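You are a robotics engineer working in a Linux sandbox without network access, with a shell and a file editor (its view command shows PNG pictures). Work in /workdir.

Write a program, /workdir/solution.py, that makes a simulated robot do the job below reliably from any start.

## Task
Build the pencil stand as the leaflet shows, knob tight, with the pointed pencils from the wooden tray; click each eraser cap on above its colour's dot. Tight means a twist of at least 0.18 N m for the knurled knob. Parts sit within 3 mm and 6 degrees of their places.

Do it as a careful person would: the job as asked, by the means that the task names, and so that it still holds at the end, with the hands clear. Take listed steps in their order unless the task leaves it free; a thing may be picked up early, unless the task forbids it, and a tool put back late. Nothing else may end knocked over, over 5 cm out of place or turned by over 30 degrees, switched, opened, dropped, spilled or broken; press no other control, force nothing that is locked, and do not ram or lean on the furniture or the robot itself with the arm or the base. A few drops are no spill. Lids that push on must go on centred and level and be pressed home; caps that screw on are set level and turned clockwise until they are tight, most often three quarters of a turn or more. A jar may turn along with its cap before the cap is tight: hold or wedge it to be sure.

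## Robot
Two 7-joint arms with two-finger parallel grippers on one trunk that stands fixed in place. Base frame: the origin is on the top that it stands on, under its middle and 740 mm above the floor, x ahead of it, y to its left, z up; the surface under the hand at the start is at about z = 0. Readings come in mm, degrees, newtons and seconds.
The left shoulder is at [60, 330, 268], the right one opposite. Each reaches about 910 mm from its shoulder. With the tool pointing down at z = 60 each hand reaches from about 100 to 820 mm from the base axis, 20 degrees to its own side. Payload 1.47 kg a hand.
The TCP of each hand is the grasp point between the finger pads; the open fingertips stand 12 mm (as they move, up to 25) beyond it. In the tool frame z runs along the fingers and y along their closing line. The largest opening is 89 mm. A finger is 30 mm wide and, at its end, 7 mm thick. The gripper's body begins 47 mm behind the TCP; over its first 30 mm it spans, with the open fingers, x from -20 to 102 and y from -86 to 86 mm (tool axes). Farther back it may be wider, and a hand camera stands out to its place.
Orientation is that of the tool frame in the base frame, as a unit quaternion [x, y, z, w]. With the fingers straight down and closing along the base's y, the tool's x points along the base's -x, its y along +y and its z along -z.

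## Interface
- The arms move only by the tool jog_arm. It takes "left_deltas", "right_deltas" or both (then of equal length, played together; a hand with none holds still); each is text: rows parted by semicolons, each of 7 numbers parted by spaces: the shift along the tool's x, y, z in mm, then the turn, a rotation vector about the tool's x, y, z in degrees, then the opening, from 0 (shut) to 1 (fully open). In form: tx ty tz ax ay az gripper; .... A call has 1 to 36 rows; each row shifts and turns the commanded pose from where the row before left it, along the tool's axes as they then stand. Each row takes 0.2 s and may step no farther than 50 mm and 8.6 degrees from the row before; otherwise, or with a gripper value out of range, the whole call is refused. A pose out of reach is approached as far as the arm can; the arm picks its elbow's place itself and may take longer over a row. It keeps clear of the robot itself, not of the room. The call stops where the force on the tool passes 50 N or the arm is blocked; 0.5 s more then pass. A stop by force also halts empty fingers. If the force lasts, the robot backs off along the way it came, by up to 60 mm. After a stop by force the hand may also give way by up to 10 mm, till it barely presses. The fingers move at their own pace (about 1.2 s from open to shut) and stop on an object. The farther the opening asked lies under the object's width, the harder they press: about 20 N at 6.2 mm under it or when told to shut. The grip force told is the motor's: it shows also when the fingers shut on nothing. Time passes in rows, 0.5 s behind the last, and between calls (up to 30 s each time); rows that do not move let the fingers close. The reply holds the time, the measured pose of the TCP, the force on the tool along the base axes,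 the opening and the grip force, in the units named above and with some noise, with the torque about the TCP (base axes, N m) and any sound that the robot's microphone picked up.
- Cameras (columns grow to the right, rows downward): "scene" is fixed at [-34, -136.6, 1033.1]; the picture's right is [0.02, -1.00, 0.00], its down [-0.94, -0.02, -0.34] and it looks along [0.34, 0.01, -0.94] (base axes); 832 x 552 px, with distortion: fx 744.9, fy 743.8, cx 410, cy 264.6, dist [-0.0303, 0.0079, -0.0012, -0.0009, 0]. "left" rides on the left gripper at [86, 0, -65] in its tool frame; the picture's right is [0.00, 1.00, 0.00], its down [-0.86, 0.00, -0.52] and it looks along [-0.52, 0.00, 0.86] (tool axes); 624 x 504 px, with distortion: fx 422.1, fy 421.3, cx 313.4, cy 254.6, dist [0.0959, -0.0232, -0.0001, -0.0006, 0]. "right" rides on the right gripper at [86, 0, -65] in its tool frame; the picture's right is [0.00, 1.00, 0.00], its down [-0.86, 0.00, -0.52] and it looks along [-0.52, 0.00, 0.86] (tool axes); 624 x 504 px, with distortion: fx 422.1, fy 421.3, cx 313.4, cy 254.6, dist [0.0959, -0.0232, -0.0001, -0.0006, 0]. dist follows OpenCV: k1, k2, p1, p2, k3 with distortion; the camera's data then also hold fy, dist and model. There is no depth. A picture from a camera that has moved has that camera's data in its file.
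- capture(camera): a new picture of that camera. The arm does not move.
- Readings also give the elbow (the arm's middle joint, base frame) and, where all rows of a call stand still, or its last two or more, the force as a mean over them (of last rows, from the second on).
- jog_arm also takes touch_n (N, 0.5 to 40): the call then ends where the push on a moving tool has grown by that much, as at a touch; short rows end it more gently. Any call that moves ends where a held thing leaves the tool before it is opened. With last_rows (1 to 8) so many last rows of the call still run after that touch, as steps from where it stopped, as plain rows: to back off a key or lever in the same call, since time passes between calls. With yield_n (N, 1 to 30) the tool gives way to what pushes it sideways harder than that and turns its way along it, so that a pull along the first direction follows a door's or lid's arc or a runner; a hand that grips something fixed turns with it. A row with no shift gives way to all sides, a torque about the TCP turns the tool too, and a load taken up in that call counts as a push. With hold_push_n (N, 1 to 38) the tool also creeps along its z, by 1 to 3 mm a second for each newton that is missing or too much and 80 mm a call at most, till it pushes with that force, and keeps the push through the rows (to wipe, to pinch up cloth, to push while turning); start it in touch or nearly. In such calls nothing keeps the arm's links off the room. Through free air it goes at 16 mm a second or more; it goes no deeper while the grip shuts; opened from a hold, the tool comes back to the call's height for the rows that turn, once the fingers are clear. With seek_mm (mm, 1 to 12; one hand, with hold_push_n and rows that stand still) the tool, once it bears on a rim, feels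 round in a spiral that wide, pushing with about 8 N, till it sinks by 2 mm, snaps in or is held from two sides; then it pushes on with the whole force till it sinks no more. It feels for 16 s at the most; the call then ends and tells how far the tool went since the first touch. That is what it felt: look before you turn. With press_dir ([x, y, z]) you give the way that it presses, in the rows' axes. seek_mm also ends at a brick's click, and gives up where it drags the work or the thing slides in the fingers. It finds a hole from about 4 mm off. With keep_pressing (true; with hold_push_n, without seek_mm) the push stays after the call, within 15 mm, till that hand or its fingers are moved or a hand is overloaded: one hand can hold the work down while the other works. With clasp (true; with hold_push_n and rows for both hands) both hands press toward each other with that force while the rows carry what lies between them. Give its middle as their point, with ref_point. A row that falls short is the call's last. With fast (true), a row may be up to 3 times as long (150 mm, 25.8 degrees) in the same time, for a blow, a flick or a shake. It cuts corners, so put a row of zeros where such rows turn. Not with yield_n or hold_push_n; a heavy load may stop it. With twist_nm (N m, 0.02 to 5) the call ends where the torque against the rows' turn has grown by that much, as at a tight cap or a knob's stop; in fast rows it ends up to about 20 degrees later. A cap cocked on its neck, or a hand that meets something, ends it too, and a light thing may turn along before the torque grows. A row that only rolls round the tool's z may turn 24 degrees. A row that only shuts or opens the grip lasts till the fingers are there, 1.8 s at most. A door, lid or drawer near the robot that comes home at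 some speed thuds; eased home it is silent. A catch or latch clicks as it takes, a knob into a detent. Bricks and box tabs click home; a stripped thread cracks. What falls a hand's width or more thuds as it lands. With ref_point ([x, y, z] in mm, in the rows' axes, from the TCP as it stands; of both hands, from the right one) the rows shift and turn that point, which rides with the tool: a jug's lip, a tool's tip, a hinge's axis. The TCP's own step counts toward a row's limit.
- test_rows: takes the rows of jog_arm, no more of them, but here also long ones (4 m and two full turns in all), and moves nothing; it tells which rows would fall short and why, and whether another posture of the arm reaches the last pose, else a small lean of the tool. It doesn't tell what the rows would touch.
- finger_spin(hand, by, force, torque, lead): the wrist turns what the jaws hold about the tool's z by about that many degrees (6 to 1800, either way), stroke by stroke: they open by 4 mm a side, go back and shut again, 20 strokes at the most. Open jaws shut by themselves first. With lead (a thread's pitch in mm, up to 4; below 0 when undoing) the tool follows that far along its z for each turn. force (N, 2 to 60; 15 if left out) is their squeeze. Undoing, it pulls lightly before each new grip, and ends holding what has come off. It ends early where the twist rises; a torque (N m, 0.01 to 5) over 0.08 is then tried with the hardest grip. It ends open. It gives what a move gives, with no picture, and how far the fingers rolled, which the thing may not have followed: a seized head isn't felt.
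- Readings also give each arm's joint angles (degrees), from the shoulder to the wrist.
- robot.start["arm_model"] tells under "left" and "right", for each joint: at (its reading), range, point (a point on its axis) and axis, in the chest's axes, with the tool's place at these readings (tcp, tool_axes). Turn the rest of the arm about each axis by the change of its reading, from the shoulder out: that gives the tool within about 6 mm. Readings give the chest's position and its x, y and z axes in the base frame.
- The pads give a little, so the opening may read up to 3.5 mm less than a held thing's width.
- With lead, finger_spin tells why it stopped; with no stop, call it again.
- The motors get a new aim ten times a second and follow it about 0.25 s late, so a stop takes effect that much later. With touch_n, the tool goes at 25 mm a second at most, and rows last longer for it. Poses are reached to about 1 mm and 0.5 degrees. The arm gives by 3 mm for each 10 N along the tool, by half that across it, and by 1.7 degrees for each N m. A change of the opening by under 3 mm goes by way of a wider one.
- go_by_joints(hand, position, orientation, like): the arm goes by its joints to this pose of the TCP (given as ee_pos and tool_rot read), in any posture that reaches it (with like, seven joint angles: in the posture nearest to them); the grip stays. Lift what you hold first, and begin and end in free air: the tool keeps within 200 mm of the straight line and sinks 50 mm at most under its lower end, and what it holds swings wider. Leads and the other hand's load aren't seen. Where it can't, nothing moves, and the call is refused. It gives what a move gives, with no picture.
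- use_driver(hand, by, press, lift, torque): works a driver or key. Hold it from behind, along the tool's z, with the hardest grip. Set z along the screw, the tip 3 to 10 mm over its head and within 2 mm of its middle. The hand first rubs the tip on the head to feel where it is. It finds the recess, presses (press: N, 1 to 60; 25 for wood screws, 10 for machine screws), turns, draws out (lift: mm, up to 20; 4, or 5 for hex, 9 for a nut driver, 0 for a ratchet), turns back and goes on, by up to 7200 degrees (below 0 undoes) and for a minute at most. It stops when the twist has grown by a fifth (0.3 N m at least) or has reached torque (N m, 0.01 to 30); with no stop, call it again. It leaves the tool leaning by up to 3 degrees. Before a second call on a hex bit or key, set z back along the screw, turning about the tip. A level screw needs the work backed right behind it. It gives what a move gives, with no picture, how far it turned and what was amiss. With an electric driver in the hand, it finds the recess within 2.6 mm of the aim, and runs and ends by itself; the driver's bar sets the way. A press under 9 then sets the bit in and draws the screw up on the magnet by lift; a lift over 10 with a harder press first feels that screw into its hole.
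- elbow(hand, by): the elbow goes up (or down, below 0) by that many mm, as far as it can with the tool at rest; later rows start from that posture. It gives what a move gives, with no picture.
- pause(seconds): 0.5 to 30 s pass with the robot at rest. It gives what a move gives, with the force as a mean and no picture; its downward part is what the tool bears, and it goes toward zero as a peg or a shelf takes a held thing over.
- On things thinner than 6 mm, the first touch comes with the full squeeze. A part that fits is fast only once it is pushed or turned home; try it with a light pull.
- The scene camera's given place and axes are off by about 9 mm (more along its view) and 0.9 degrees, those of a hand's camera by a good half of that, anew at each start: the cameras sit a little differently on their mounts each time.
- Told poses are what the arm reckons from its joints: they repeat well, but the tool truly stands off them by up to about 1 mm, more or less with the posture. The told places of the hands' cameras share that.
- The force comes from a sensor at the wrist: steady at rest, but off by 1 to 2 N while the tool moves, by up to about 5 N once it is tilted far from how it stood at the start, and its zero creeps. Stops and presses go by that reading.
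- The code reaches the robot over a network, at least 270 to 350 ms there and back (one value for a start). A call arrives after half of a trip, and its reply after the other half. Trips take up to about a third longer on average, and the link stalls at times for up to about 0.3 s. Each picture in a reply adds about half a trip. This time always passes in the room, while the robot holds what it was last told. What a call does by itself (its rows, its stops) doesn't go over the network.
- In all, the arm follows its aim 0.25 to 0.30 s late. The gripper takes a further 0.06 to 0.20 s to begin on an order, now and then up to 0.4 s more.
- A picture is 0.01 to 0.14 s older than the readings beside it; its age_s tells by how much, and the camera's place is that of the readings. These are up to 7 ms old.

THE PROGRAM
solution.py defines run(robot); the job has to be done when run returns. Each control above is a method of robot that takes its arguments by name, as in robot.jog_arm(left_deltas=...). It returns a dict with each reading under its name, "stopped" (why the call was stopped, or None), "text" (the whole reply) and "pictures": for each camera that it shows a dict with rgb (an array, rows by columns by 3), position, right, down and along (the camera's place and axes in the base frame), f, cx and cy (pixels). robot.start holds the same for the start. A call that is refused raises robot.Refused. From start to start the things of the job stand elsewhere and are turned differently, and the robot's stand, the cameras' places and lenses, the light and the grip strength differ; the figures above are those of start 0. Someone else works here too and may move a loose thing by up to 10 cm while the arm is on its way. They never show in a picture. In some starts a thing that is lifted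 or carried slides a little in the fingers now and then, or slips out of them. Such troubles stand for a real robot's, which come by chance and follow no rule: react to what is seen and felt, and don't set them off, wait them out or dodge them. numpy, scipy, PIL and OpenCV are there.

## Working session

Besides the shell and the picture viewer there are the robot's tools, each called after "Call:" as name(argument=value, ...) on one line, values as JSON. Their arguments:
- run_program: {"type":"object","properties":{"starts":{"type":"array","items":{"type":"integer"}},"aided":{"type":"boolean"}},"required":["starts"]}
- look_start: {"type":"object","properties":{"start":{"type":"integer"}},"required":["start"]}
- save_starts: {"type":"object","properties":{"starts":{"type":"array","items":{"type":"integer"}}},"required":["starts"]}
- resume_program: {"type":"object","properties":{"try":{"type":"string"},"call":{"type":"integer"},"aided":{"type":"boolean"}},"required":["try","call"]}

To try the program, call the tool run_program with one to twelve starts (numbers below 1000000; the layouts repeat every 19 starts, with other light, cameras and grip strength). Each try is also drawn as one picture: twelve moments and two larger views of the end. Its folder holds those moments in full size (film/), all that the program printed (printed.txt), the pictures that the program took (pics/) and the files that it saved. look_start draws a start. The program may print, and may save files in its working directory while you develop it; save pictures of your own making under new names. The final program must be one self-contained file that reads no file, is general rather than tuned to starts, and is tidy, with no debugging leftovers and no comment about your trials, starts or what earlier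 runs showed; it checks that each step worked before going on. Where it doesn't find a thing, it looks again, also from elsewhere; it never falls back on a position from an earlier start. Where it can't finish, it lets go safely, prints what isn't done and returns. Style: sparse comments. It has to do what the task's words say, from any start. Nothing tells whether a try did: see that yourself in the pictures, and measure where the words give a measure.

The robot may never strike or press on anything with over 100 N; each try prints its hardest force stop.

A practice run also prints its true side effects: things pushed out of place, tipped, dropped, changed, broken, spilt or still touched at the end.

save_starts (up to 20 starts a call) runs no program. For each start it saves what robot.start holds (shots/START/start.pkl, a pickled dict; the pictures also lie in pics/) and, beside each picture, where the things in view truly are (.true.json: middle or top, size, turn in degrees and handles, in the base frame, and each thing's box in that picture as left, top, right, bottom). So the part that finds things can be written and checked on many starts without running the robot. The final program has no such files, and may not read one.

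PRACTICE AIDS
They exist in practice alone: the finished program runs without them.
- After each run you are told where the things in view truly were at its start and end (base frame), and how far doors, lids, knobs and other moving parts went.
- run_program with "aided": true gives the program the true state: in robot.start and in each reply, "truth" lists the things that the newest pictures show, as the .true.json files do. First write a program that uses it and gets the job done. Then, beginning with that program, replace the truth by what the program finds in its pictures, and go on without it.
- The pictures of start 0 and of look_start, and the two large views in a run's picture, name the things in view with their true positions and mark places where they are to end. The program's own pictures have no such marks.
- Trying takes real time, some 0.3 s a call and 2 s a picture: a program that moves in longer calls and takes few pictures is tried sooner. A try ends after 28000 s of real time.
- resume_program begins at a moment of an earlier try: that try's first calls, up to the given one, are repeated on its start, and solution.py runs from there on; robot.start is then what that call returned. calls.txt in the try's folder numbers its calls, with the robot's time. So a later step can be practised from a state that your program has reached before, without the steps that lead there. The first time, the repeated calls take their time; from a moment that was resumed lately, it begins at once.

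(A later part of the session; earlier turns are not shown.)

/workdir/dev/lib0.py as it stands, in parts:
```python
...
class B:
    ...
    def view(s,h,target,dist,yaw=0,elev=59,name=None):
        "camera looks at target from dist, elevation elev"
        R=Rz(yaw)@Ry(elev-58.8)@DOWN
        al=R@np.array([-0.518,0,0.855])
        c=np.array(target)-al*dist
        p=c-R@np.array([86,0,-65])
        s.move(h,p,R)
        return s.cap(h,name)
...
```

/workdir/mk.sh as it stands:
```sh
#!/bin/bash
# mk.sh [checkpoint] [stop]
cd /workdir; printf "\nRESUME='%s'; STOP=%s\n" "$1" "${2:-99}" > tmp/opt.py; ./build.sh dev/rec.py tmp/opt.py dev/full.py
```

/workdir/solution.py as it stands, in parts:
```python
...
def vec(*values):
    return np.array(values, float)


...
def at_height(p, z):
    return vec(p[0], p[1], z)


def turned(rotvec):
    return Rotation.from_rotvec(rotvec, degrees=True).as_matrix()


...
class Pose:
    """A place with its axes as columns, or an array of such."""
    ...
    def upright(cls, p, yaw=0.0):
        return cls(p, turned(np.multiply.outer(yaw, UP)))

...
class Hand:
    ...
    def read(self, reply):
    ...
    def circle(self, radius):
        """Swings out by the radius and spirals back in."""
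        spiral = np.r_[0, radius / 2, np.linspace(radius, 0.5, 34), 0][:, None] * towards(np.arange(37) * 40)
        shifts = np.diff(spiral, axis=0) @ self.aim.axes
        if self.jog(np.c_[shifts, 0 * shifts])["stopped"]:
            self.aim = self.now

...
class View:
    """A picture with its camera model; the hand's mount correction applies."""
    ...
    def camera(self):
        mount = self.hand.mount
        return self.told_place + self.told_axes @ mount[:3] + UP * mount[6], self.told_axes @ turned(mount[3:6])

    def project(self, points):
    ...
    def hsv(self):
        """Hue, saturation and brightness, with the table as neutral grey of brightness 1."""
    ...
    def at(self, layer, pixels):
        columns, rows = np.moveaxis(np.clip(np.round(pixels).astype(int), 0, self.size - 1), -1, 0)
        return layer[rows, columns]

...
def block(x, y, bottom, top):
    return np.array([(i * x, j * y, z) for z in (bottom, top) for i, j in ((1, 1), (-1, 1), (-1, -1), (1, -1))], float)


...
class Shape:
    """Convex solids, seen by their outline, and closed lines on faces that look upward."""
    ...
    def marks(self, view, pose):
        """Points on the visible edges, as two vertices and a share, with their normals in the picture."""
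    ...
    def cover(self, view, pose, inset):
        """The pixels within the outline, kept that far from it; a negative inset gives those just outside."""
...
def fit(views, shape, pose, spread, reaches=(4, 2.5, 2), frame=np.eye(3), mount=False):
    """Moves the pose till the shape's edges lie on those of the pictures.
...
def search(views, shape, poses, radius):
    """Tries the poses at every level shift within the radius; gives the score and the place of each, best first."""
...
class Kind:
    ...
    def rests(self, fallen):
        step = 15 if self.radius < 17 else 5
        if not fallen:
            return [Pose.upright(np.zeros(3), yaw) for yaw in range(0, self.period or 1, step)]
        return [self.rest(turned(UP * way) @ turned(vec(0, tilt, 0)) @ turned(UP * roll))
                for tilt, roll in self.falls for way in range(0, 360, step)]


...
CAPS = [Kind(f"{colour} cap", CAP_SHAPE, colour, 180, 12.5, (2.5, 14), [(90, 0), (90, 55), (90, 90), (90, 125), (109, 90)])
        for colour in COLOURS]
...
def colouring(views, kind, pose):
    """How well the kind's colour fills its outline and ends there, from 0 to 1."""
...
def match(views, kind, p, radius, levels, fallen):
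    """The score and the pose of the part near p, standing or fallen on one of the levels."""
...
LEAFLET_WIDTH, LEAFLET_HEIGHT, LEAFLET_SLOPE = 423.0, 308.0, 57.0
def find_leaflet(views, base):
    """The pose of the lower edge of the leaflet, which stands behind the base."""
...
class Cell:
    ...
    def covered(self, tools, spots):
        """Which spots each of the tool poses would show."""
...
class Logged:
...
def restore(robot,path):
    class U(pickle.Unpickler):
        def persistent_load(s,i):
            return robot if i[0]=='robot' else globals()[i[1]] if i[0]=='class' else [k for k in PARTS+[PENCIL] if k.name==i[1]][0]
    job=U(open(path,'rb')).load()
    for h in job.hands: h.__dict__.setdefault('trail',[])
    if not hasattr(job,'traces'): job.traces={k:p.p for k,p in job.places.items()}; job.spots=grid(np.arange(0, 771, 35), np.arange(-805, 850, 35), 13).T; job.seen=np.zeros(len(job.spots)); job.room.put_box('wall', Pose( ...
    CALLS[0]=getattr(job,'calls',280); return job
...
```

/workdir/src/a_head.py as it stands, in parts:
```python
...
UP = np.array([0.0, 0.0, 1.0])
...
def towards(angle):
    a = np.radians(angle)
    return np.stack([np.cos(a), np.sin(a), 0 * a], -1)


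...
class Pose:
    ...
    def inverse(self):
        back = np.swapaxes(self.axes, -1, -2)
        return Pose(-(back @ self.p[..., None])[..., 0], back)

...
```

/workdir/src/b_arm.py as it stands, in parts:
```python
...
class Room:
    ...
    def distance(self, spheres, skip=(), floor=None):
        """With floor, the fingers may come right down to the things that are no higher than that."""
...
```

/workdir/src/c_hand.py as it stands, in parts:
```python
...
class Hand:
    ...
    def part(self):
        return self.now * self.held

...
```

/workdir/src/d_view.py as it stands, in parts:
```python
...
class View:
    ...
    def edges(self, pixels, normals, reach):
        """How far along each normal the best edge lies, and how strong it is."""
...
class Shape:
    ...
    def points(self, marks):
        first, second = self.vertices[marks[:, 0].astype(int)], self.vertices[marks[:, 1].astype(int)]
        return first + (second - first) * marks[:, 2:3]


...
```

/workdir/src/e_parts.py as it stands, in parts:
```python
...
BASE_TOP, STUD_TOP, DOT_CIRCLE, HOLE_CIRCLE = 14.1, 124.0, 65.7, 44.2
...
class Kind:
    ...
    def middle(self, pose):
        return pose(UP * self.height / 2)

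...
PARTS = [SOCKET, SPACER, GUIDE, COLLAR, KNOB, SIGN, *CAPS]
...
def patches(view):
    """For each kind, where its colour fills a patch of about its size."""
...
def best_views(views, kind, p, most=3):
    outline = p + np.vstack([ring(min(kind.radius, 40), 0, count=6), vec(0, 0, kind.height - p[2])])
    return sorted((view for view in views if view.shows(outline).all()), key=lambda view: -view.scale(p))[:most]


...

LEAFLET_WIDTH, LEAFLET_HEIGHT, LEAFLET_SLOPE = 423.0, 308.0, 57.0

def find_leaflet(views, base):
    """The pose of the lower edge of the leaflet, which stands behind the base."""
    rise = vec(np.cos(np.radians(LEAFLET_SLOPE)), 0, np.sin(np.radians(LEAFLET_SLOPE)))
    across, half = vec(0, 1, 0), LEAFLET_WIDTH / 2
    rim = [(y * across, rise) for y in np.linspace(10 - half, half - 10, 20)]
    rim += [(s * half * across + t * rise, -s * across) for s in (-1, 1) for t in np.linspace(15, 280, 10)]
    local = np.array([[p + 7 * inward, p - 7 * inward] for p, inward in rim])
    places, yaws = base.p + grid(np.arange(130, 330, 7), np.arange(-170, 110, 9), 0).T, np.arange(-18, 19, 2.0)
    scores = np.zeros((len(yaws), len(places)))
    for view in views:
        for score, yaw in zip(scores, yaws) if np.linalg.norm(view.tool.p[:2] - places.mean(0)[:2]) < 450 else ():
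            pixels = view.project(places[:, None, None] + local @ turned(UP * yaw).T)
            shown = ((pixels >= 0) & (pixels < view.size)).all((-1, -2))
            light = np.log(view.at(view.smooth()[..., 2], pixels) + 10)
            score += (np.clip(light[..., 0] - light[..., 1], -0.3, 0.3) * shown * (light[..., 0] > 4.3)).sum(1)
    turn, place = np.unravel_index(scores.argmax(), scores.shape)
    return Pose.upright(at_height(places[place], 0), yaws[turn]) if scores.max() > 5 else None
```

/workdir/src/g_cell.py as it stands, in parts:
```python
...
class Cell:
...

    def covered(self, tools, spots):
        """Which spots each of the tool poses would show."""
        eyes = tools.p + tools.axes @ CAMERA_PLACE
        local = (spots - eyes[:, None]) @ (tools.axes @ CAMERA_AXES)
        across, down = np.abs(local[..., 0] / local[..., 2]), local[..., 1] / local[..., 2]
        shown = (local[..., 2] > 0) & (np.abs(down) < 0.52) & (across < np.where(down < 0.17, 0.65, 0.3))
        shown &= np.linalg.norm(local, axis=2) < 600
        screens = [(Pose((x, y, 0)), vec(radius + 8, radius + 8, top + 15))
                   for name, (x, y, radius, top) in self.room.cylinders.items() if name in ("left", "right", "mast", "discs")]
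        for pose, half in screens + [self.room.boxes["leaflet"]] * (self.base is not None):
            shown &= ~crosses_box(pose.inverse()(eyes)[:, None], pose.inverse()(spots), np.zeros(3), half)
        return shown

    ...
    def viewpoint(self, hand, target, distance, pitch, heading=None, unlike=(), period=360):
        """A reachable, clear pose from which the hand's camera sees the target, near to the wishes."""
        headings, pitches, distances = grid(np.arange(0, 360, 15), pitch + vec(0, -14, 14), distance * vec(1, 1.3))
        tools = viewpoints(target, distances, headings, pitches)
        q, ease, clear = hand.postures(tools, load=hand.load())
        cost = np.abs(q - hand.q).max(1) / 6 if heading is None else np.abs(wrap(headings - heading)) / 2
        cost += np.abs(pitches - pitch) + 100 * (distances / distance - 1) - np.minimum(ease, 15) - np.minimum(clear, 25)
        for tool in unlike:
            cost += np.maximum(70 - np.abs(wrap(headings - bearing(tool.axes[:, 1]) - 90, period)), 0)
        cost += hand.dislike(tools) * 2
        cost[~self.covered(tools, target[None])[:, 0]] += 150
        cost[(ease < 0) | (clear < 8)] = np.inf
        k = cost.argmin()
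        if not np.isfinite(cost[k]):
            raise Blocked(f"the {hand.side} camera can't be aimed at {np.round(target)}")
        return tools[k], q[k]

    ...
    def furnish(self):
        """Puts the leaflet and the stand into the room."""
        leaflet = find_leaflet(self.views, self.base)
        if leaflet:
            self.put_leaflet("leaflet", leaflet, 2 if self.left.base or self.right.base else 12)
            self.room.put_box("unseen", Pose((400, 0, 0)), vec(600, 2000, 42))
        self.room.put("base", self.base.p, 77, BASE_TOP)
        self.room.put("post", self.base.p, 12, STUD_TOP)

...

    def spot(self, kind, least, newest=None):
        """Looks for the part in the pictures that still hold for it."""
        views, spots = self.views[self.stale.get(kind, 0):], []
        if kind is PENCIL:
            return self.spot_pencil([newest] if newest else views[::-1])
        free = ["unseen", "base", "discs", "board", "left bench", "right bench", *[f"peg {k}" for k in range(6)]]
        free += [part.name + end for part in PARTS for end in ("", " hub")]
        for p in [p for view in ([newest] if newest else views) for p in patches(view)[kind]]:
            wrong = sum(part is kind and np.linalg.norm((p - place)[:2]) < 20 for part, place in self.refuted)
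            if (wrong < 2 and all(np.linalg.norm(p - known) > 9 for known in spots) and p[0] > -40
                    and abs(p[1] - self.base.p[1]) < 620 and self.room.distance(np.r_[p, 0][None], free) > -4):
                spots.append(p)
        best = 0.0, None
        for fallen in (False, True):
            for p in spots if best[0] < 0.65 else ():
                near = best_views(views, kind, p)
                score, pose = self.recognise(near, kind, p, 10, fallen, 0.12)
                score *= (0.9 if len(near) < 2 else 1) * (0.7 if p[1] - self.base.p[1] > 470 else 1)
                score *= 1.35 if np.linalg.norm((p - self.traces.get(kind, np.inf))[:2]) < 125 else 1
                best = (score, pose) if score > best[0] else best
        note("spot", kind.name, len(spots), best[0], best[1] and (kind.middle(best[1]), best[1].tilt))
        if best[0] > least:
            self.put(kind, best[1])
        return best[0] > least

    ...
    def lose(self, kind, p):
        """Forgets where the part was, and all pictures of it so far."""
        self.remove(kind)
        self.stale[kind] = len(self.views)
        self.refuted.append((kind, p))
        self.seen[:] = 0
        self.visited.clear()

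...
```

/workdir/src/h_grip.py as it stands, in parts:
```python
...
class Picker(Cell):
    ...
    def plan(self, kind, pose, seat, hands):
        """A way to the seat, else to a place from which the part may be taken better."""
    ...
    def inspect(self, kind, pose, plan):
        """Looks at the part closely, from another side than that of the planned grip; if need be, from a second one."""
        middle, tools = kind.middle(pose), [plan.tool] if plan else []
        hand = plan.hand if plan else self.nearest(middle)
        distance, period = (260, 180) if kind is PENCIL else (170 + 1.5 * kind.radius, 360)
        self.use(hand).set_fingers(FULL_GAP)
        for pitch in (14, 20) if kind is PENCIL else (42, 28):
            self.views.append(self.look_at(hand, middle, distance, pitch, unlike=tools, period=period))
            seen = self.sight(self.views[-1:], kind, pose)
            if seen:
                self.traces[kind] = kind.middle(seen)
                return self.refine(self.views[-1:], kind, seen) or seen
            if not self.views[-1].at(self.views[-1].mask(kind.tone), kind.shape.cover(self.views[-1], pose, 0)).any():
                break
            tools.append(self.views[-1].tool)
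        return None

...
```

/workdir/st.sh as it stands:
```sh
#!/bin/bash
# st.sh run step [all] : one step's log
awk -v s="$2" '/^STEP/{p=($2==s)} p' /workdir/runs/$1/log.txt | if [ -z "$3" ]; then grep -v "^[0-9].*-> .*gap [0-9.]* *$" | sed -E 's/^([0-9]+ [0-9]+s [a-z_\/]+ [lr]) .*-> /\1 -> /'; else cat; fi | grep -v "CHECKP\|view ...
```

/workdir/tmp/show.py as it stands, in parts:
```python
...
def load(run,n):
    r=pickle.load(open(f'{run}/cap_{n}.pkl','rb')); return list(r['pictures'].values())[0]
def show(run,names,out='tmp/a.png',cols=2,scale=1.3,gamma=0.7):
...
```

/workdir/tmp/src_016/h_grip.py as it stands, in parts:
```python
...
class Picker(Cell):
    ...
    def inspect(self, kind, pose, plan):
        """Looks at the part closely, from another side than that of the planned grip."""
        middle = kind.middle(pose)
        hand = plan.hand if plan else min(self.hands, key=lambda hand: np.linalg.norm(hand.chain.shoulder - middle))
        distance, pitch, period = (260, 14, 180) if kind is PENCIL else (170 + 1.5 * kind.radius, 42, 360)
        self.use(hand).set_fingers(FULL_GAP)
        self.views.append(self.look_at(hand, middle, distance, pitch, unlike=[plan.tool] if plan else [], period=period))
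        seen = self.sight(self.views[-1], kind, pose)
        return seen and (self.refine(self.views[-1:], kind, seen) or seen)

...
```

```bash
cd /workdir && ./st.sh 049_start19001 14 all | head -40 | cut -c1-200; grep -n "view" runs/049_start19001/log.txt | awk -F: -v s=$(grep -n "^STEP 14" runs/049_start19001/log.txt | cut -d: -f1) '$1>s' | head -8; ls runs/049_start19001/pics | wc -l
```

```text
STEP 14 red cap real 1036 cpu 83
 # top 0.86 0.89 [1.36 -2.36 190. ] 19.89 0.35
483 1083s inspect/set_fingers r {2x[0 0 0 0 0 0 1]} -> [226.2, -305.4, 242.7] F [1.0, 0.2, -1.2] Tz -0.14 gap 88.8 
484 1085s go/swing r [544.0, -147.8, 101.9] [22, 18, 0, 115, -4, 47, 100] -> [544.4, -147.3, 101.2] F [-0.6, 0.2, -1.3] Tz 0.0 gap 88.8 
 # sight red cap 1 0.0 (([547.64, -156.38, 0. ]), 0.0)
 # spot red cap 0 0.0 None
487 1090s go/swing r [448.3, -48.0, 345.0] [51, 4, 0, 97, -30, 88, 108] -> [448.3, -47.9, 345.3] F [-0.2, 0.4, -0.4] Tz -0.01 gap 88.8 
 # spot red cap 2 0.26 (([544.11, -146.02, 13. ]), 0.0)
490 1094s go/swing r [383.5, -95.0, 345.0] [54, -11, 0, 113, -29, 88, 111] -> [382.5, -95.1, 344.6] F [-0.6, 0.9, -0.9] Tz -0.01 gap 88.8 
 # spot red cap 2 0.49 (([544.03, -146.49, 13. ]), 0.0)
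493 1098s go/swing r [448.3, -48.0, 345.0] [57, 8, 0, 98, -44, 95, 116] -> [448.6, -48.1, 345.0] F [-0.6, 0.4, -0.4] Tz 0.03 gap 88.8 
 # spot red cap 1 0.49 (([543.58, -146.09, 13. ]), 0.0)
 # spot red cap 2 0.49 (([543.24, -146.02, 13. ]), 0.0)
496 1104s go/swing r [543.8, -148.0, 101.9] [22, 18, 0, 116, -4, 47, 100] -> [543.4, -148.1, 102.0] F [-0.9, 0.6, -0.9] Tz -0.01 gap 88.8 
 # sight red cap 1 0.0 (([542.24, -160.02, 0. ]), 0.0)
 # spot red cap 0 0.0 None
499 1109s go/swing r [448.3, -48.0, 345.0] [51, 4, 0, 97, -30, 88, 108] -> [448.0, -47.5, 345.2] F [-0.5, 0.5, -0.6] Tz 0.0 gap 88.8 
 # spot red cap 1 0.0 None
502 1112s go/swing r [383.5, -95.0, 345.0] [54, -11, 0, 113, -29, 88, 111] -> [383.5, -95.4, 344.5] F [-0.2, 0.5, -0.2] Tz -0.03 gap 88.8 
 # spot red cap 0 0.0 None
505 1116s go/swing r [448.3, -48.0, 345.0] [57, 8, 0, 98, -44, 95, 116] -> [448.5, -47.7, 345.0] F [-0.3, 0.5, -1.1] Tz -0.01 gap 88.8 
 # spot red cap 0 0.0 None
 # spot red cap 1 0.0 None
508 1122s go/swing r [345.3, -422.8, 345.0] [15, -23, 0, 129, -40, 102, 124] -> [345.7, -422.1, 344.9] F [1.2, 0.0, -2.0] Tz -0.13 gap 88.8 
 # spot red cap 0 0.0 None
511 1127s go/swing r [236.3, -87.4, 345.0] [62, -34, 0, 129, -10, 87, 99] -> [237.0, -88.0, 345.0] F [-0.4, 0.4, -0.6] Tz -0.01 gap 88.8 
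 # spot red cap 2 0.35 (([324.31, 119.09, 6.3 ]), 89.99999999999999)
514 1132s go/swing r [353.6, -268.5, 345.4] [20, -34, 0, 129, -10, 87, 98] -> [353.2, -267.9, 344.7] F [-0.3, 0.3, -1.1] Tz 0.0 gap 88.8 
515 1133s go/swing r [319.6, -480.5, 345.2] [-22, -34, 0, 129, -10, 87, 99] -> [319.2, -480.0, 345.6] F [0.0, 0.4, -1.4] Tz -0.02 gap 88.8 
516 1135s go/swing r [152.6, -615.4, 345.0] [-64, -34, 0, 129, -10, 87, 99] -> [152.5, -615.3, 345.0] F [0.1, 0.5, -1.8] Tz -0.02 gap 88.8 
 # spot red cap 1 0.12 (([271.61, -411.89, 27.1 ]), 0.0)
519 1141s go/swing r [371.2, -486.7, 352.1] [-21, -21, 0, 117, -7, 89, 126] -> [370.5, -487.9, 351.9] F [-0.4, 0.4, -1.4] Tz -0.01 gap 88.8 
520 1143s go/swing r [440.4, -206.5, 345.0] [21, -8, 0, 105, -4, 92, 153] -> [440.4, -206.3, 344.8] F [0.0, 0.3, -1.6] Tz -0.02 gap 88.8 
 # spot red cap 2 0.38 (([330.05, 108.6 , 6.3 ]), 89.99999999999999)
523 1149s go/swing r [208.3, 126.4, 345.0] [74, 8, 0, 86, -5, 94, 152] -> [209.1, 125.8, 344.9] F [0.2, -0.2, -0.8] Tz -0.01 gap 88.8 
 # spot red cap 2 0.36 (([329.5 , 112.77, 6.18]), 109.0)
 # spot red cap 5 0.36 (([323.93, 116.29, 13. ]), 0.0)
526 1156s go/swing r [295.0, -6.5, 345.0] [60, -15, 0, 114, -10, 82, 97] -> [296.9, -7.7, 344.4] F [-0.7, 0.2, -0.9] Tz -0.01 gap 88.8 
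 # spot red cap 2 0.39 (([330. , 113.02, 6.18]), 109.0)
529 1162s go/swing r [459.9, -331.1, 344.8] [6, -11, -2, 109, -8, 87, 126] -> [460.3, -330.7, 345.3] F [-0.4, 0.3, -1.3] Tz 0.0 gap 88.8 
559:   view 85 confirm call 482
563:   view 86 look_at call 486
567:   view 87 survey call 489
570:   view 88 survey call 492
573:   view 89 survey call 495
577:   view 90 look_at call 498
581:   view 91 survey call 501
584:   view 92 survey call 504
346
```

```bash
cd /workdir && python3 - <<'E'
import pickle,glob,cv2,numpy as np
ims=[]
for n in (86,87,88,89):
    v=pickle.load(open(glob.glob('runs/049_start19001/v_%03d*'%n)[0],'rb')); ims.append(v['pic']['rgb'][...,::-1])
cv2.imwrite('tmp/a.png',np.vstack([np.hstack(ims[:2]),np.hstack(ims[2:])]))
E
```

```text
(no output)
```

View /workdir/tmp/a.png

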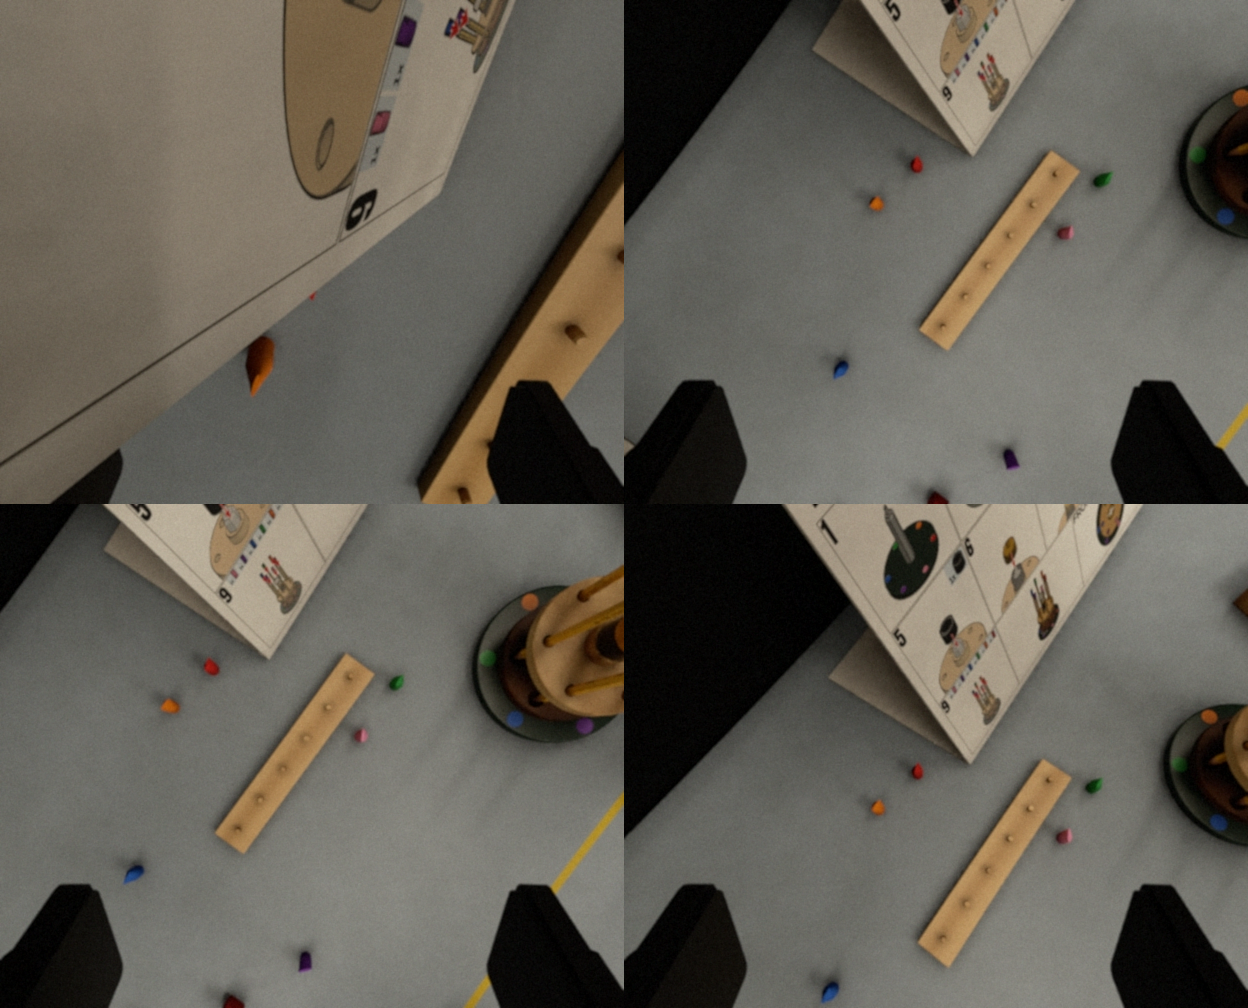

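```bash
cd /workdir/tmp && cat > why.py <<'E'
import sys,glob
exec(open('/workdir/solution.py').read())
def log(*a): print(*a)
d='/workdir/runs/049_start19001'
job=restore(Logged.__new__(Logged),f'{d}/cp_14.pkl')
def load(n):
    v=pickle.load(open(glob.glob(d+'/v_%03d*'%n)[0],'rb')); h=getattr(job,v['side']); h.now=Pose(v['tcp'],v['tool']); h.gap=v['gap']; return View(v['pic'],h)
pose,half=job.room.boxes['leaflet']
ims=[]
for n in (86,87,88,89):
    v=load(n); im=np.ascontiguousarray(v.rgb[...,::-1]); h=half-2
    c=[(-1,-1),(-1,1),(1,1),(1,-1),(-1,-1)]
    for a,b in zip(c,c[1:]):
        for p in v.project(pose(np.linspace(h*(*a,1),h*(*b,1),150))): cv2.circle(im,tuple(int(x) for x in p),1,(0,255,0),-1)
    cv2.circle(im,tuple(int(x) for x in v.project(vec(543,-145,13))),9,(255,255,0),1)
    ims.append(im); print(n,v.camera()[0].round(),job.covered(Pose(v.tool.p[None],v.tool.axes[None]),vec(543.5,-145.8,13)[None]))
cv2.imwrite('a.png',np.vstack([np.hstack(ims[:2]),np.hstack(ims[2:])]))
print(len(job.views),[ (v.hand.side,v.number) for v in job.views[:20]])
for k in (5,8,12,15,20,len(job.views)):
    l=find_leaflet(job.views[:k],job.base); print(k,l and (l.p.round(),l.yaw))
E
python3 why.py
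```

```text
86 [ 564. -228.  162.] [[ True]]
87 [473. -86. 437.] [[ True]]
88 [ 408. -133.  436.] [[ True]]
89 [456. -63. 446.] [[ True]]
46 [('left', 1), ('left', 2), ('right', 3), ('right', 4), ('right', 5), ('right', 6), ('right', 7), ('right', 8), ('right', 9), ('right', 10), ('right', 11), ('right', 12), ('left', 13), ('left', 14), ('left', 15), ('left', 16), ('left', 17), ('right', 18), ('right', 19), ('right', 20)]
5 (array([ 512., -398.,    0.]), 2.0)
8 (array([ 512., -398.,    0.]), 2.0)
12 (array([ 512., -398.,    0.]), 2.0)
15 (array([ 512., -398.,    0.]), 2.0)
20 (array([ 512., -398.,    0.]), 2.0)
46 (array([ 512., -398.,    0.]), 2.0)
```

View /workdir/tmp/a.png

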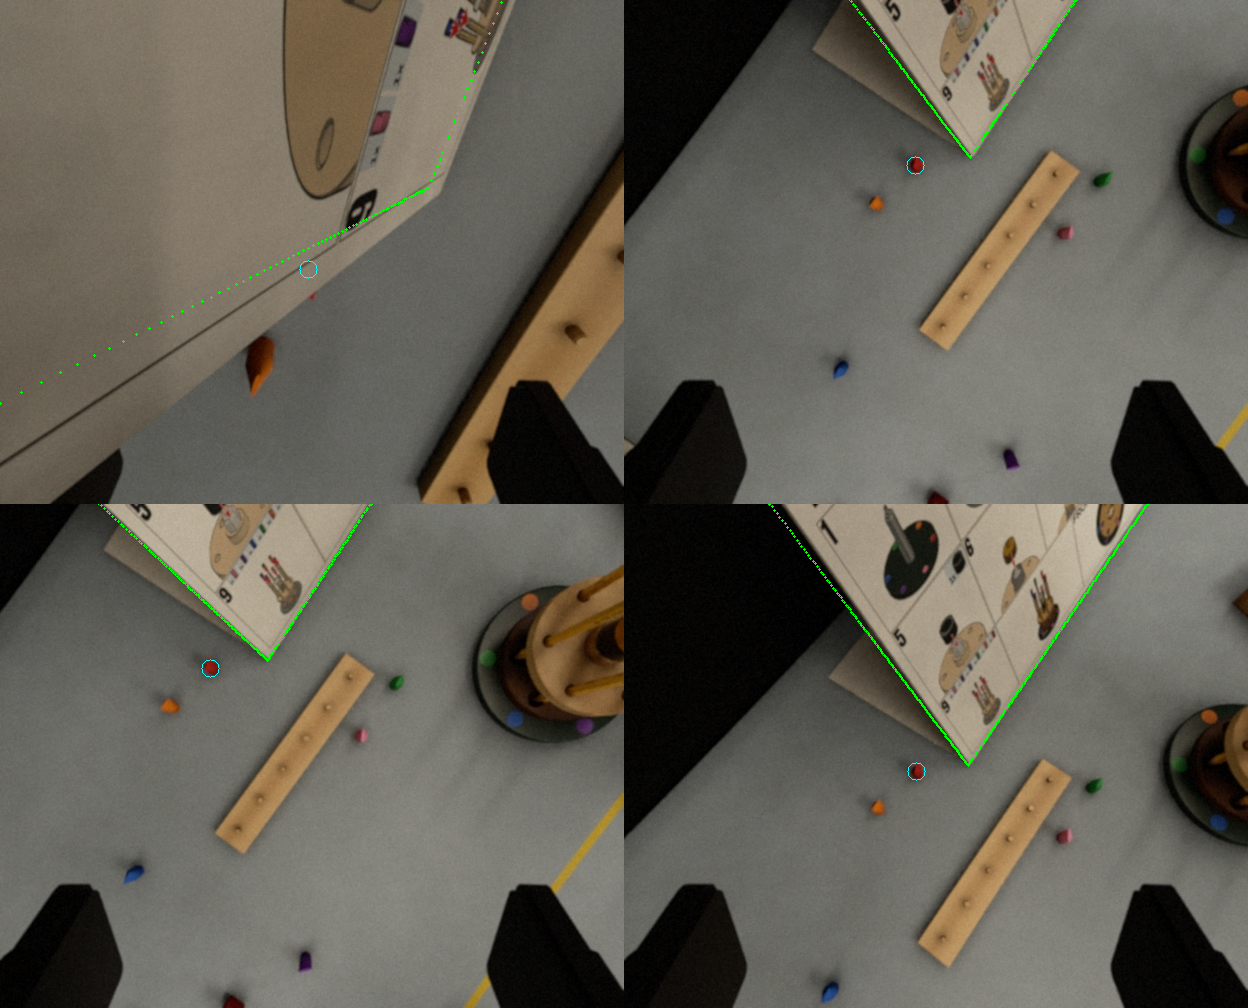

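```bash
cd /workdir/tmp && ls ../runs/040_start140 | sed 's/_[0-9]*.*//' | sort | uniq -c; cat > leaf.py <<'E'
import sys,glob
exec(open('/workdir/solution.py').read())
def log(*a): pass
import re
def loadrun(d,upto=1):
    L=open(d+'/log.txt').read().split('STEP %d'%upto)[0]
    H={}
    for m in re.finditer(r'calibrated (\w+) \[([^\]]*)\] \[([^\]]*)\] ([-\d.]+)',L):
        H[m[1]]=type('H',(),dict(mount=np.array(m[2].split(),float),side=m[1]))(); base=Pose.upright(np.array(m[3].split(),float),float(m[4]))
    vs=[]
    for n in re.findall(r'view (\d+)',L):
        f=glob.glob(d+'/v_%03d*'%int(n))
        if not f: return None,None
        v=pickle.load(open(f[0],'rb')); h=H[v['side']]; h.now=Pose(v['tcp'],v['tool']); h.gap=v['gap']; vs.append(View(v['pic'],h))
    return vs,base
if __name__=='__main__':
  for d in sorted(glob.glob('/workdir/runs/049*')+glob.glob('/workdir/runs/040*')+glob.glob('/workdir/runs/027*'))[::-1]:
    if not os.path.exists(d+'/log.txt'): continue
    vs,base=loadrun(d)
    if not vs: print(d,'no views'); continue
    l=find_leaflet(vs,base); out=[]
    for slope in (55,57,59,61):
        face=block(LEAFLET_HEIGHT/2,LEAFLET_WIDTH/2,0,0)[:4]+(LEAFLET_HEIGHT/2,0,0)
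        S=Shape([face@turned(vec(0,-slope,0)).T])
        p,_=fit(vs,S,l,(6,6,0,0,0,2),reaches=(10,6,3))
        sup=[fit([v],S,p,(1e-3,0,0,0,0,0),reaches=(3,))[1]*len(S.marks(v,p)) for v in vs]
        out.append('%d: %s %.1f n%d'%(slope,(p.p-l.p)[:2].round(1),p.yaw-l.yaw,sum(sup)))
    print(d[-10:],(l.p-base.p)[:2].round(),round(l.yaw),' | '.join(out),flush=True)
E
timeout 560 python3 leaf.py
```

```text
      1 calls.txt
      3 cp
      1 film.png
      1 log.txt
      1 printed.txt
      1 solution.py
    127 v
start19002 [235.  10.] -2 55: [-1.5  2.8] 0.1 n73 | 57: [-2.1  1.1] 0.5 n80 | 59: [-2.1  0.9] 0.5 n86 | 61: [-2.   0.6] 0.4 n93
start19001 [242. -53.] 2 55: [2.7 0.1] 1.2 n85 | 57: [ 2.7 -0.1] 1.2 n87 | 59: [ 2.6 -0.3] 1.2 n98 | 61: [ 2.8 -0.4] 1.0 n94
0_start151 [242. -53.] 6 55: [-3.4 -0.8] -0.7 n86 | 57: [-3.4 -0.3] -0.7 n91 | 59: [-3.5  0.6] -0.8 n110 | 61: [-3.7  2.6] -0.7 n115
0_start150 [228. -44.] -4 55: [ 2.9 -0.1] 1.2 n130 | 57: [ 2.8 -0.2] 1.2 n132 | 59: [ 2.9 -0.2] 1.2 n130 | 61: [ 2.8 -0.6] 1.3 n131
0_start149 [242. -35.] 6 55: [-0.5 -3.3] -0.2 n66 | 57: [-1.2 -3.8] -0.3 n73 | 59: [-1.7 -3.7] 0.3 n75 | 61: [-1.  -4.2] -0.5 n74
0_start148 [214. -62.] 2 55: [3.1 1.7] -0.5 n52 | 57: [2.1 3.7] -0.2 n59 | 59: [2.1 4. ] -0.4 n57 | 61: [2.3 4.4] -0.3 n63
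0_start147 [ 214. -152.] 10 55: [4.4 0.4] -0.2 n72 | 57: [4.7 0.1] -0.3 n71 | 59: [ 4.8 -0.7] -0.2 n68 | 61: [ 4.9 -1.2] -0.3 n64
0_start146 [235.  -8.] 0 55: [1.9 2.3] 1.1 n74 | 57: [1.7 2. ] 1.0 n78 | 59: [1.7 1.3] 1.1 n74 | 61: [1.9 1. ] 1.0 n88
0_start145 [242. -44.] 0 55: [ 4.5 -0.9] -1.9 n70 | 57: [0.8 0.2] -0.2 n66 | 59: [0.5 1.4] -0.4 n68 | 61: [0.6 2.6] 0.0 n89
0_start143 [221. -26.] -2 55: [3.7 3.3] 0.4 n90 | 57: [3.9 3.2] 0.4 n89 | 59: [3.6 3.2] 0.5 n80 | 61: [3.6 2.3] 1.3 n89
0_start142 [214. -89.] 2 55: [4.1 1.4] -0.6 n60 | 57: [4.  1.5] -0.6 n63 | 59: [3.9 1.5] -0.6 n66 | 61: [ 4.1 -1.4] -0.4 n67
0_start141 [221.  19.] 0 55: [-2.7 -0.6] -0.9 n84 | 57: [-2.6  0.8] -0.9 n79 | 59: [-2.6  1.9] -0.8 n102 | 61: [-0.3 -1.2] 0.8 n78
0_start140 [249.  10.] 0 55: [3.  0.2] 0.7 n77 | 57: [ 3.  -0.1] 0.7 n78 | 59: [ 2.9 -0.2] 0.7 n88 | 61: [ 2.9 -0. ] 0.8 n85
0_start106 [256. -26.] 2 55: [-1.7  4.4] 0.8 n55 | 57: [-1.3  2.8] 1.1 n60 | 59: [-1.7  1.9] 0.8 n62 | 61: [-1.6  1.8] 0.7 n72
27_start71 [ 214. -152.] 10 55: [4.2 0. ] -0.2 n67 | 57: [ 4.4 -0.5] -0.2 n67 | 59: [ 4.5 -1. ] -0.3 n64 | 61: [ 4.6 -1.6] -0.3 n64
27_start70 [235.  -8.] 0 55: [ 2.4 -5.7] 0.8 n63 | 57: [ 2.9 -3.8] 0.3 n76 | 59: [ 2.3 -2.4] 0.8 n67 | 61: [ 2.2 -0.9] 1.1 n77
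27_start69 [242. -44.] 0 55: [ 3.  -2.4] -0.6 n76 | 57: [ 2.9 -0.3] -0.5 n67 | 59: [1.9 1.2] -0.1 n70 | 61: [1.5 2.7] 0.1 n89
27_start66 [214. -89.] 2 55: [3.6 2.5] -0.7 n58 | 57: [3.2 2.6] -0.5 n61 | 59: [1.2 1.2] 0.4 n67 | 61: [1.5 1.3] 0.5 n93
27_start65 [221.  19.] 0 55: [-1.8  0.5] -0.7 n87 | 57: [-1.9  0.3] -0.7 n95 | 59: [-1.9  0.3] -0.7 n109 | 61: [-1.8  0.3] -0.6 n125
27_start64 [256.  10.] 0 55: [-0.2 -3.6] 1.0 n53 | 57: [-0.3 -2.6] 0.9 n58 | 59: [ 0.2 -1.7] 1.3 n62 | 61: [ 0.1 -0.6] 1.3 n61
27_start62 [242. -44.] 4 55: [ 1.7 -0.3] -1.1 n51 | 57: [ 1.6 -0.5] -1.0 n51 | 59: [ 1.2 -2.4] 0.5 n52 | 61: [ 1.8 -2.2] 0.2 n59
27_start61 [235.   1.] -4 55: [-0.4  3. ] -1.1 n91 | 57: [-0.3  4. ] -1.1 n88 | 59: [-0.4  5.2] -1.0 n87 | 61: [-0.7  5.9] -0.8 n111
27_start60 [256.   1.] 0 55: [ 3.1 -1.4] 1.0 n76 | 57: [ 3.  -2.2] 1.1 n74 | 59: [ 2.9 -2.9] 1.1 n77 | 61: [ 2.9 -3.2] 1.1 n93
27_start58 [249. -53.] 2 55: [-2.5 -3.8] 1.0 n76 | 57: [-2.5 -4.1] 0.9 n84 | 59: [-1.  -2.7] 0.3 n66 | 61: [-3.  -0.5] 1.1 n91
27_start57 [221. -35.] 6 55: [3.2 2.6] 0.7 n99 | 57: [3.2 2.1] 0.6 n92 | 59: [3.1 1.7] 0.6 n101 | 61: [3.3 1.7] 0.6 n98
27_start40 [235.  10.] -2 55: [-2.6 -2.4] 0.9 n63 | 57: [-1.8 -1.7] 1.2 n68 | 59: [-1.7 -1.4] 1.3 n88 | 61: [-1.6 -0.7] 1.3 n99
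```

```bash
cd /workdir/tmp && cat > leaf2.py <<'E'
src=open('leaf.py').read().split("if __name__")[0]; exec(src)
runs=[]
for d in sorted(glob.glob('/workdir/runs/049*')+glob.glob('/workdir/runs/040*')):
    vs,base=loadrun(d); l=find_leaflet(vs,base); runs.append((vs,l))
def shape(slope,H,W,z=0):
    face=block(H/2,W/2,0,0)[:4]+(H/2,0,0)
    return Shape([face@turned(vec(0,-slope,0)).T+z*UP])
def test(slope,H,W):
    S=shape(slope,H,W); tot=[]
    for vs,l in runs:
        p,_=fit(vs,S,l,(6,6,0,0,0,2),reaches=(10,6,3)); n=0
        for v in vs:
            m=S.marks(v,p)
            if len(m)>=8:
                off,st=v.edges(v.project(p(S.points(m))),m[:,3:],3); n+=((np.abs(off)<1.2)&(st>7)).sum()
        tot.append(int(n))
    print(slope,H,W,sum(tot),tot,flush=True)
for s in (57,60,62,64,66): test(s,308,423)
for W in (418,420,426): test(62,308,W)
for H in (290,297,302): test(62,H,420)
E
timeout 570 python3 leaf2.py
```

```text
57 308 423 1226 [69, 82, 87, 67, 99, 83, 84, 80, 67, 83, 146, 97, 94, 88]
60 308 423 1290 [80, 88, 106, 75, 93, 84, 98, 82, 63, 72, 134, 113, 108, 94]
62 308 423 1338 [82, 85, 95, 71, 102, 95, 102, 84, 81, 90, 146, 103, 101, 101]
64 308 423 1209 [75, 83, 95, 72, 88, 69, 89, 78, 69, 67, 135, 108, 92, 89]
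66 308 423 1146 [65, 77, 82, 66, 87, 61, 87, 72, 73, 81, 136, 93, 78, 88]
62 308 418 1292 [81, 86, 91, 67, 82, 93, 97, 84, 86, 92, 129, 109, 101, 94]
62 308 420 1332 [77, 88, 103, 70, 97, 94, 99, 81, 81, 95, 144, 111, 92, 100]
62 308 426 1281 [73, 82, 85, 69, 93, 95, 104, 86, 74, 92, 136, 102, 94, 96]
62 290 420 1387 [112, 89, 104, 70, 107, 95, 98, 82, 89, 88, 147, 107, 95, 104]
62 297 420 1381 [109, 91, 105, 71, 95, 91, 100, 81, 85, 94, 146, 112, 104, 97]
62 302 420 1371 [108, 90, 103, 73, 98, 90, 96, 86, 88, 99, 144, 104, 95, 97]
```

```bash
cd /workdir && python3 - <<'E'
import glob,re,collections,numpy as np
S=collections.defaultdict(list); P=collections.defaultdict(list)
for f in sorted(glob.glob('runs/0[24]*_start*/log.txt')):
    if not re.match(r'runs/0(2[4-7]|4)',f): continue
    L=open(f).read().split('\n'); step=0
    for i,l in enumerate(L):
        m=re.match(r'STEP (\d+)',l)
        if m: step=int(m[1])
        m=re.search(r'# sight (.*) ([12]) ([\d.]+) .*\), ([\d.]+)\)',l)
        if m:
            k='cap' if 'cap' in m[1] else m[1]
            S[k,float(m[4])>20].append((float(m[3]),f[5:-8],m[1],m[2]))
        m=re.search(r'# spot (.*) \d+ ([\d.]+) ',l)
        if m and step==0: P[m[1]].append(float(m[2]))
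for k,v in sorted(S.items()):
    v.sort(); print(k,len(v),np.percentile([x[0] for x in v],(10,50,90)).round(2),[(a,b.replace('start',''),c[:3],d) for a,b,c,d in v if 0.3<a<0.6][:12])
for k,v in P.items(): print(k,len(v),np.sort(v)[:6],np.median(v))
E
cd tmp; cat > why.py <<'E'
import sys,glob
exec(open('/workdir/solution.py').read())
def log(*a): print(*a)
d='/workdir/runs/049_start19001'
job=restore(Logged.__new__(Logged),f'{d}/cp_14.pkl')
def load(n):
    v=pickle.load(open(glob.glob(d+'/v_%03d*'%n)[0],'rb')); h=getattr(job,v['side']); h.now=Pose(v['tcp'],v['tool']); h.gap=v['gap']; return View(v['pic'],h)
for n in (87,88,89):
    v=load(n)
    for k in CAPS:
        p=job.places[k].p
        r=search([v],k.shape,[Pose(at_height(p,0))*r for r in k.rests(False)],10)
        if r:
            s,pose=r[0]; c=k.shape.cover(v,pose,1.5)
            print(n,k.name,round(s,2),round(colouring([v],k,pose),2),[round(float(np.median(v.at(l,c))),2) for l in v.hsv()],end=' | ')
    print()
E
python3 why.py
```

```text
('brass spacer', False) 80 [0.71 0.8  0.86] []
('brass spacer', True) 4 [0.55 0.61 0.64] [(0.53, '026_29', 'bra', '2'), (0.59, '026_29', 'bra', '2')]
('cap', False) 475 [0.76 0.88 0.93] [(0.52, '024_22', 'pur', '2'), (0.56, '026_25', 'pin', '2'), (0.57, '024_22', 'pur', '2'), (0.58, '026_25', 'red', '2'), (0.59, '026_21', 'pin', '1')]
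('cap', True) 20 [0.43 0.6  0.67] [(0.31, '049_19001', 'red', '1'), (0.41, '049_19001', 'red', '1'), (0.43, '049_19001', 'red', '1'), (0.46, '026_29', 'pur', '2'), (0.47, '049_19001', 'red', '1'), (0.51, '026_29', 'pur', '1'), (0.55, '026_29', 'pur', '2'), (0.56, '026_29', 'pin', '1'), (0.57, '027_70', 'blu', '2')]
('guide disc', False) 46 [0.76 0.84 0.88] []
('knob', False) 77 [0.7  0.76 0.83] []
('knob', True) 3 [0.64 0.66 0.67] []
('sign', False) 56 [0.78 0.88 0.94] [(0.52, '027_58', 'sig', '1')]
('socket disc', False) 36 [0.66 0.76 0.85] []
('top collar', False) 77 [0.67 0.8  0.92] [(0.54, '040_140', 'top', '2')]
('top collar', True) 1 [0.18 0.18 0.18] []
socket disc 36 [0.58 0.62 0.64 0.65 0.65 0.66] 0.725
brass spacer 36 [0.65 0.67 0.68 0.7  0.72 0.74] 0.8
guide disc 36 [0.64 0.72 0.72 0.72 0.72 0.73] 0.81
top collar 36 [0.62 0.62 0.64 0.66 0.68 0.68] 0.805
knob 36 [0.63 0.63 0.66 0.68 0.68 0.69] 0.735
sign 36 [0.61 0.68 0.69 0.7  0.71 0.77] 0.85
red cap 36 [0.71 0.76 0.79 0.8  0.81 0.82] 0.86
orange cap 36 [0.7  0.7  0.71 0.72 0.72 0.74] 0.8
green cap 36 [0.65 0.73 0.74 0.76 0.76 0.77] 0.835
blue cap 36 [0.72 0.74 0.76 0.76 0.77 0.77] 0.85
purple cap 36 [0.44 0.65 0.65 0.7  0.72 0.74] 0.81
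pink cap 36 [0.45 0.48 0.5  0.57 0.59 0.59] 0.675
87 red cap 0.78 1.0 [3.18, 0.82, 1.03] | 87 orange cap 0.77 1.0 [25.97, 0.85, 1.34] | 87 green cap 0.89 1.0 [119.56, 0.61, 0.48] | 87 blue cap 0.8 1.0 [221.06, 0.71, 0.88] | 87 purple cap 0.93 1.0 [277.78, 0.66, 0.41] | 87 pink cap 0.75 0.99 [352.58, 0.49, 0.76] | 
88 red cap 0.86 1.0 [2.87, 0.82, 1.08] | 88 orange cap 0.82 1.0 [25.96, 0.86, 1.36] | 88 green cap 0.88 1.0 [121.41, 0.57, 0.63] | 88 blue cap 0.81 1.0 [220.15, 0.72, 0.91] | 88 purple cap 0.9 1.0 [279.21, 0.63, 0.48] | 88 pink cap 0.58 1.0 [349.67, 0.41, 1.02] | 
89 red cap 0.8 1.0 [3.38, 0.82, 0.95] | 89 orange cap 0.82 1.0 [25.84, 0.84, 1.38] | 89 green cap 0.86 1.0 [118.69, 0.59, 0.49] | 89 blue cap 0.82 1.0 [219.37, 0.75, 0.97] | 89 pink cap 0.7 0.99 [352.34, 0.47, 0.78] | 
```

```bash
cd /workdir && python3 - <<'E'
def sub(p,*pairs):
    s=open(p).read()
    for a,b in pairs:
        assert s.count(a)==1,(p,a,s.count(a)); s=s.replace(a,b)
    open(p,'w').write(s)
sub('src/e_parts.py',
('423.0, 308.0, 57.0','421.0, 298.0, 62.0'),
('''    turn, place = np.unravel_index(scores.argmax(), scores.shape)
    return Pose.upright(at_height(places[place], 0), yaws[turn]) if scores.max() > 5 else None
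''','''    if scores.max() <= 5:
        return None
    turn, place = np.unravel_index(scores.argmax(), scores.shape)
    face = Shape([np.array([s * half * across + t * rise for s in (-1, 1) for t in (0, LEAFLET_HEIGHT)])])
    return fit(views, face, Pose.upright(at_height(places[place], 0), yaws[turn]), (6, 6, 0, 0, 0, 2), reaches=(10, 6, 3))[0]
'''))
sub('src/g_cell.py',
('''    def covered(self, tools, spots):
        """Which spots each of the tool poses would show."""''','''    def covered(self, tools, spots, margin=0):
        """Which spots each of the tool poses would show, with the line of sight that far from tall things."""'''),
('pose.inverse()(spots), np.zeros(3), half)','pose.inverse()(spots), np.zeros(3), half + margin)'),
('''        cost[~self.covered(tools, target[None])[:, 0]] += 150
''','''        cost += sum(75 * ~self.covered(tools, target[None], margin)[:, 0] for margin in (0, 4, 14))
'''),
('''    def spot(self, kind, least, newest=None):''','''    def doubts(self, kind, p):
        """The pictures after which the part was given up at p."""
        return [view for part, place, view in self.refuted if part is kind and np.linalg.norm((p - place)[:2]) < 20]

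    def may_lie(self, kind, p):
        """Whether a patch of the part's colour at p may be the part."""
        if kind in CAPS and np.linalg.norm((p - self.base(DOT_CIRCLE * towards(self.bearings[kind.tone])))[:2]) < 12:
            return False
        free = ["unseen", "base", "discs", "board", "left bench", "right bench", *[f"peg {k}" for k in range(6)]]
        free += [part.name + end for part in PARTS for end in ("", " hub")]
        return (len(self.doubts(kind, p)) < 2 and p[0] > -40 and abs(p[1] - self.base.p[1]) < 620
                and self.room.distance(np.r_[p, 0][None], free) > -4)

    def spot(self, kind, least, newest=None):'''),
('''        free = ["unseen", "base", "discs", "board", "left bench", "right bench", *[f"peg {k}" for k in range(6)]]
        free += [part.name + end for part in PARTS for end in ("", " hub")]
        for p in [p for view in ([newest] if newest else views) for p in patches(view)[kind]]:
            wrong = sum(part is kind and np.linalg.norm((p - place)[:2]) < 20 for part, place in self.refuted)
            if (wrong < 2 and all(np.linalg.norm(p - known) > 9 for known in spots) and p[0] > -40
                    and abs(p[1] - self.base.p[1]) < 620 and self.room.distance(np.r_[p, 0][None], free) > -4):
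''','''        for p in [p for view in ([newest] if newest else views) for p in patches(view)[kind]]:
            if all(np.linalg.norm(p - known) > 9 for known in spots) and self.may_lie(kind, p):
'''),
('near = best_views(views, kind, p)','near = best_views([view for view in views if view not in self.doubts(kind, p)], kind, p)'),
('self.refuted.append((kind, p))','self.refuted.append((kind, p, self.views[-1]))'))
sub('src/h_grip.py',
('''        middle, tools = kind.middle(pose), [plan.tool] if plan else []
''','''        middle = kind.middle(pose)
        tools = [view.tool for view in self.doubts(kind, middle)] + ([plan.tool] if plan else [])
'''))
E
./mk.sh "" 99; cd tmp; cat > leaf3.py <<'E'
src=open('leaf.py').read().split("if __name__")[0]; exec(src)
import time
R=[]
for d in sorted(glob.glob('/workdir/runs/049*')+glob.glob('/workdir/runs/040*')+glob.glob('/workdir/runs/02[67]*')):
    vs,base=loadrun(d)
    if not vs: continue
    t=time.time(); l=find_leaflet(vs,base); R.append((int(d.split('start')[1])%19,d[-12:],*(l.p-base.p)[:2].round(1),round(l.yaw,1),round(time.time()-t,1)))
for r in sorted(R): print(*r)
E
timeout 500 python3 leaf3.py
```

```text
0 /027_start57 224.1 -32.8 6.6 2.4
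1 /026_start39 246.0 -51.4 2.8 2.4
1 /027_start58 246.1 -52.4 2.9 2.3
1 9_start19001 245.0 -52.2 2.8 2.4
2 /026_start21 233.0 6.7 -0.6 2.3
2 /027_start40 232.9 10.3 -1.1 2.4
2 9_start19002 233.4 11.6 -1.8 2.0
3 /026_start22 259.2 -1.2 1.0 2.3
3 /027_start60 259.0 -0.9 1.0 2.3
4 /027_start61 233.9 6.2 -4.6 2.2
5 /026_start43 243.7 -45.6 3.6 2.4
5 /027_start62 243.6 -45.8 3.0 2.2
6 /026_start25 233.4 -79.1 1.3 2.5
7 /027_start64 256.1 10.6 1.2 2.1
7 040_start140 251.8 10.7 0.8 2.2
8 /026_start46 220.1 19.4 -0.4 2.3
8 /027_start65 219.1 20.1 -0.7 2.4
8 040_start141 218.6 20.5 -0.7 2.4
9 /027_start66 215.4 -85.7 2.2 2.1
9 040_start142 217.8 -86.6 1.4 2.2
10 /026_start29 224.5 -22.7 -0.9 2.4
10 040_start143 224.7 -21.8 -1.4 2.6
11 /026_start49 256.4 -22.5 2.4 2.6
11 040_start106 253.0 -22.3 2.2 2.2
12 /027_start69 243.6 -39.8 0.1 2.3
12 040_start145 242.8 -40.2 -0.0 2.2
13 /027_start70 237.0 -7.5 0.9 2.3
13 040_start146 236.9 -6.0 1.0 2.3
14 /027_start71 218.5 -152.8 9.6 2.2
14 040_start147 218.7 -152.4 9.8 2.2
15 040_start148 216.9 -58.9 2.0 2.3
16 /026_start35 239.6 -37.7 5.1 2.3
16 040_start149 242.1 -38.5 5.5 2.3
17 /026_start55 230.0 -43.1 -3.1 2.6
17 040_start150 230.6 -43.7 -2.8 2.4
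18 040_start151 238.1 -48.8 5.3 2.5
```

```bash
cd /workdir && sed -i 's/self.put_leaflet("leaflet", leaflet, 2 if/self.put_leaflet("leaflet", leaflet, 4 if/' src/g_cell.py && ./mk.sh "" 99 && grep -n 'put_leaflet("leaflet"' solution.py
```

```text
1105:            self.put_leaflet("leaflet", leaflet, 4 if self.left.base or self.right.base else 12)
```

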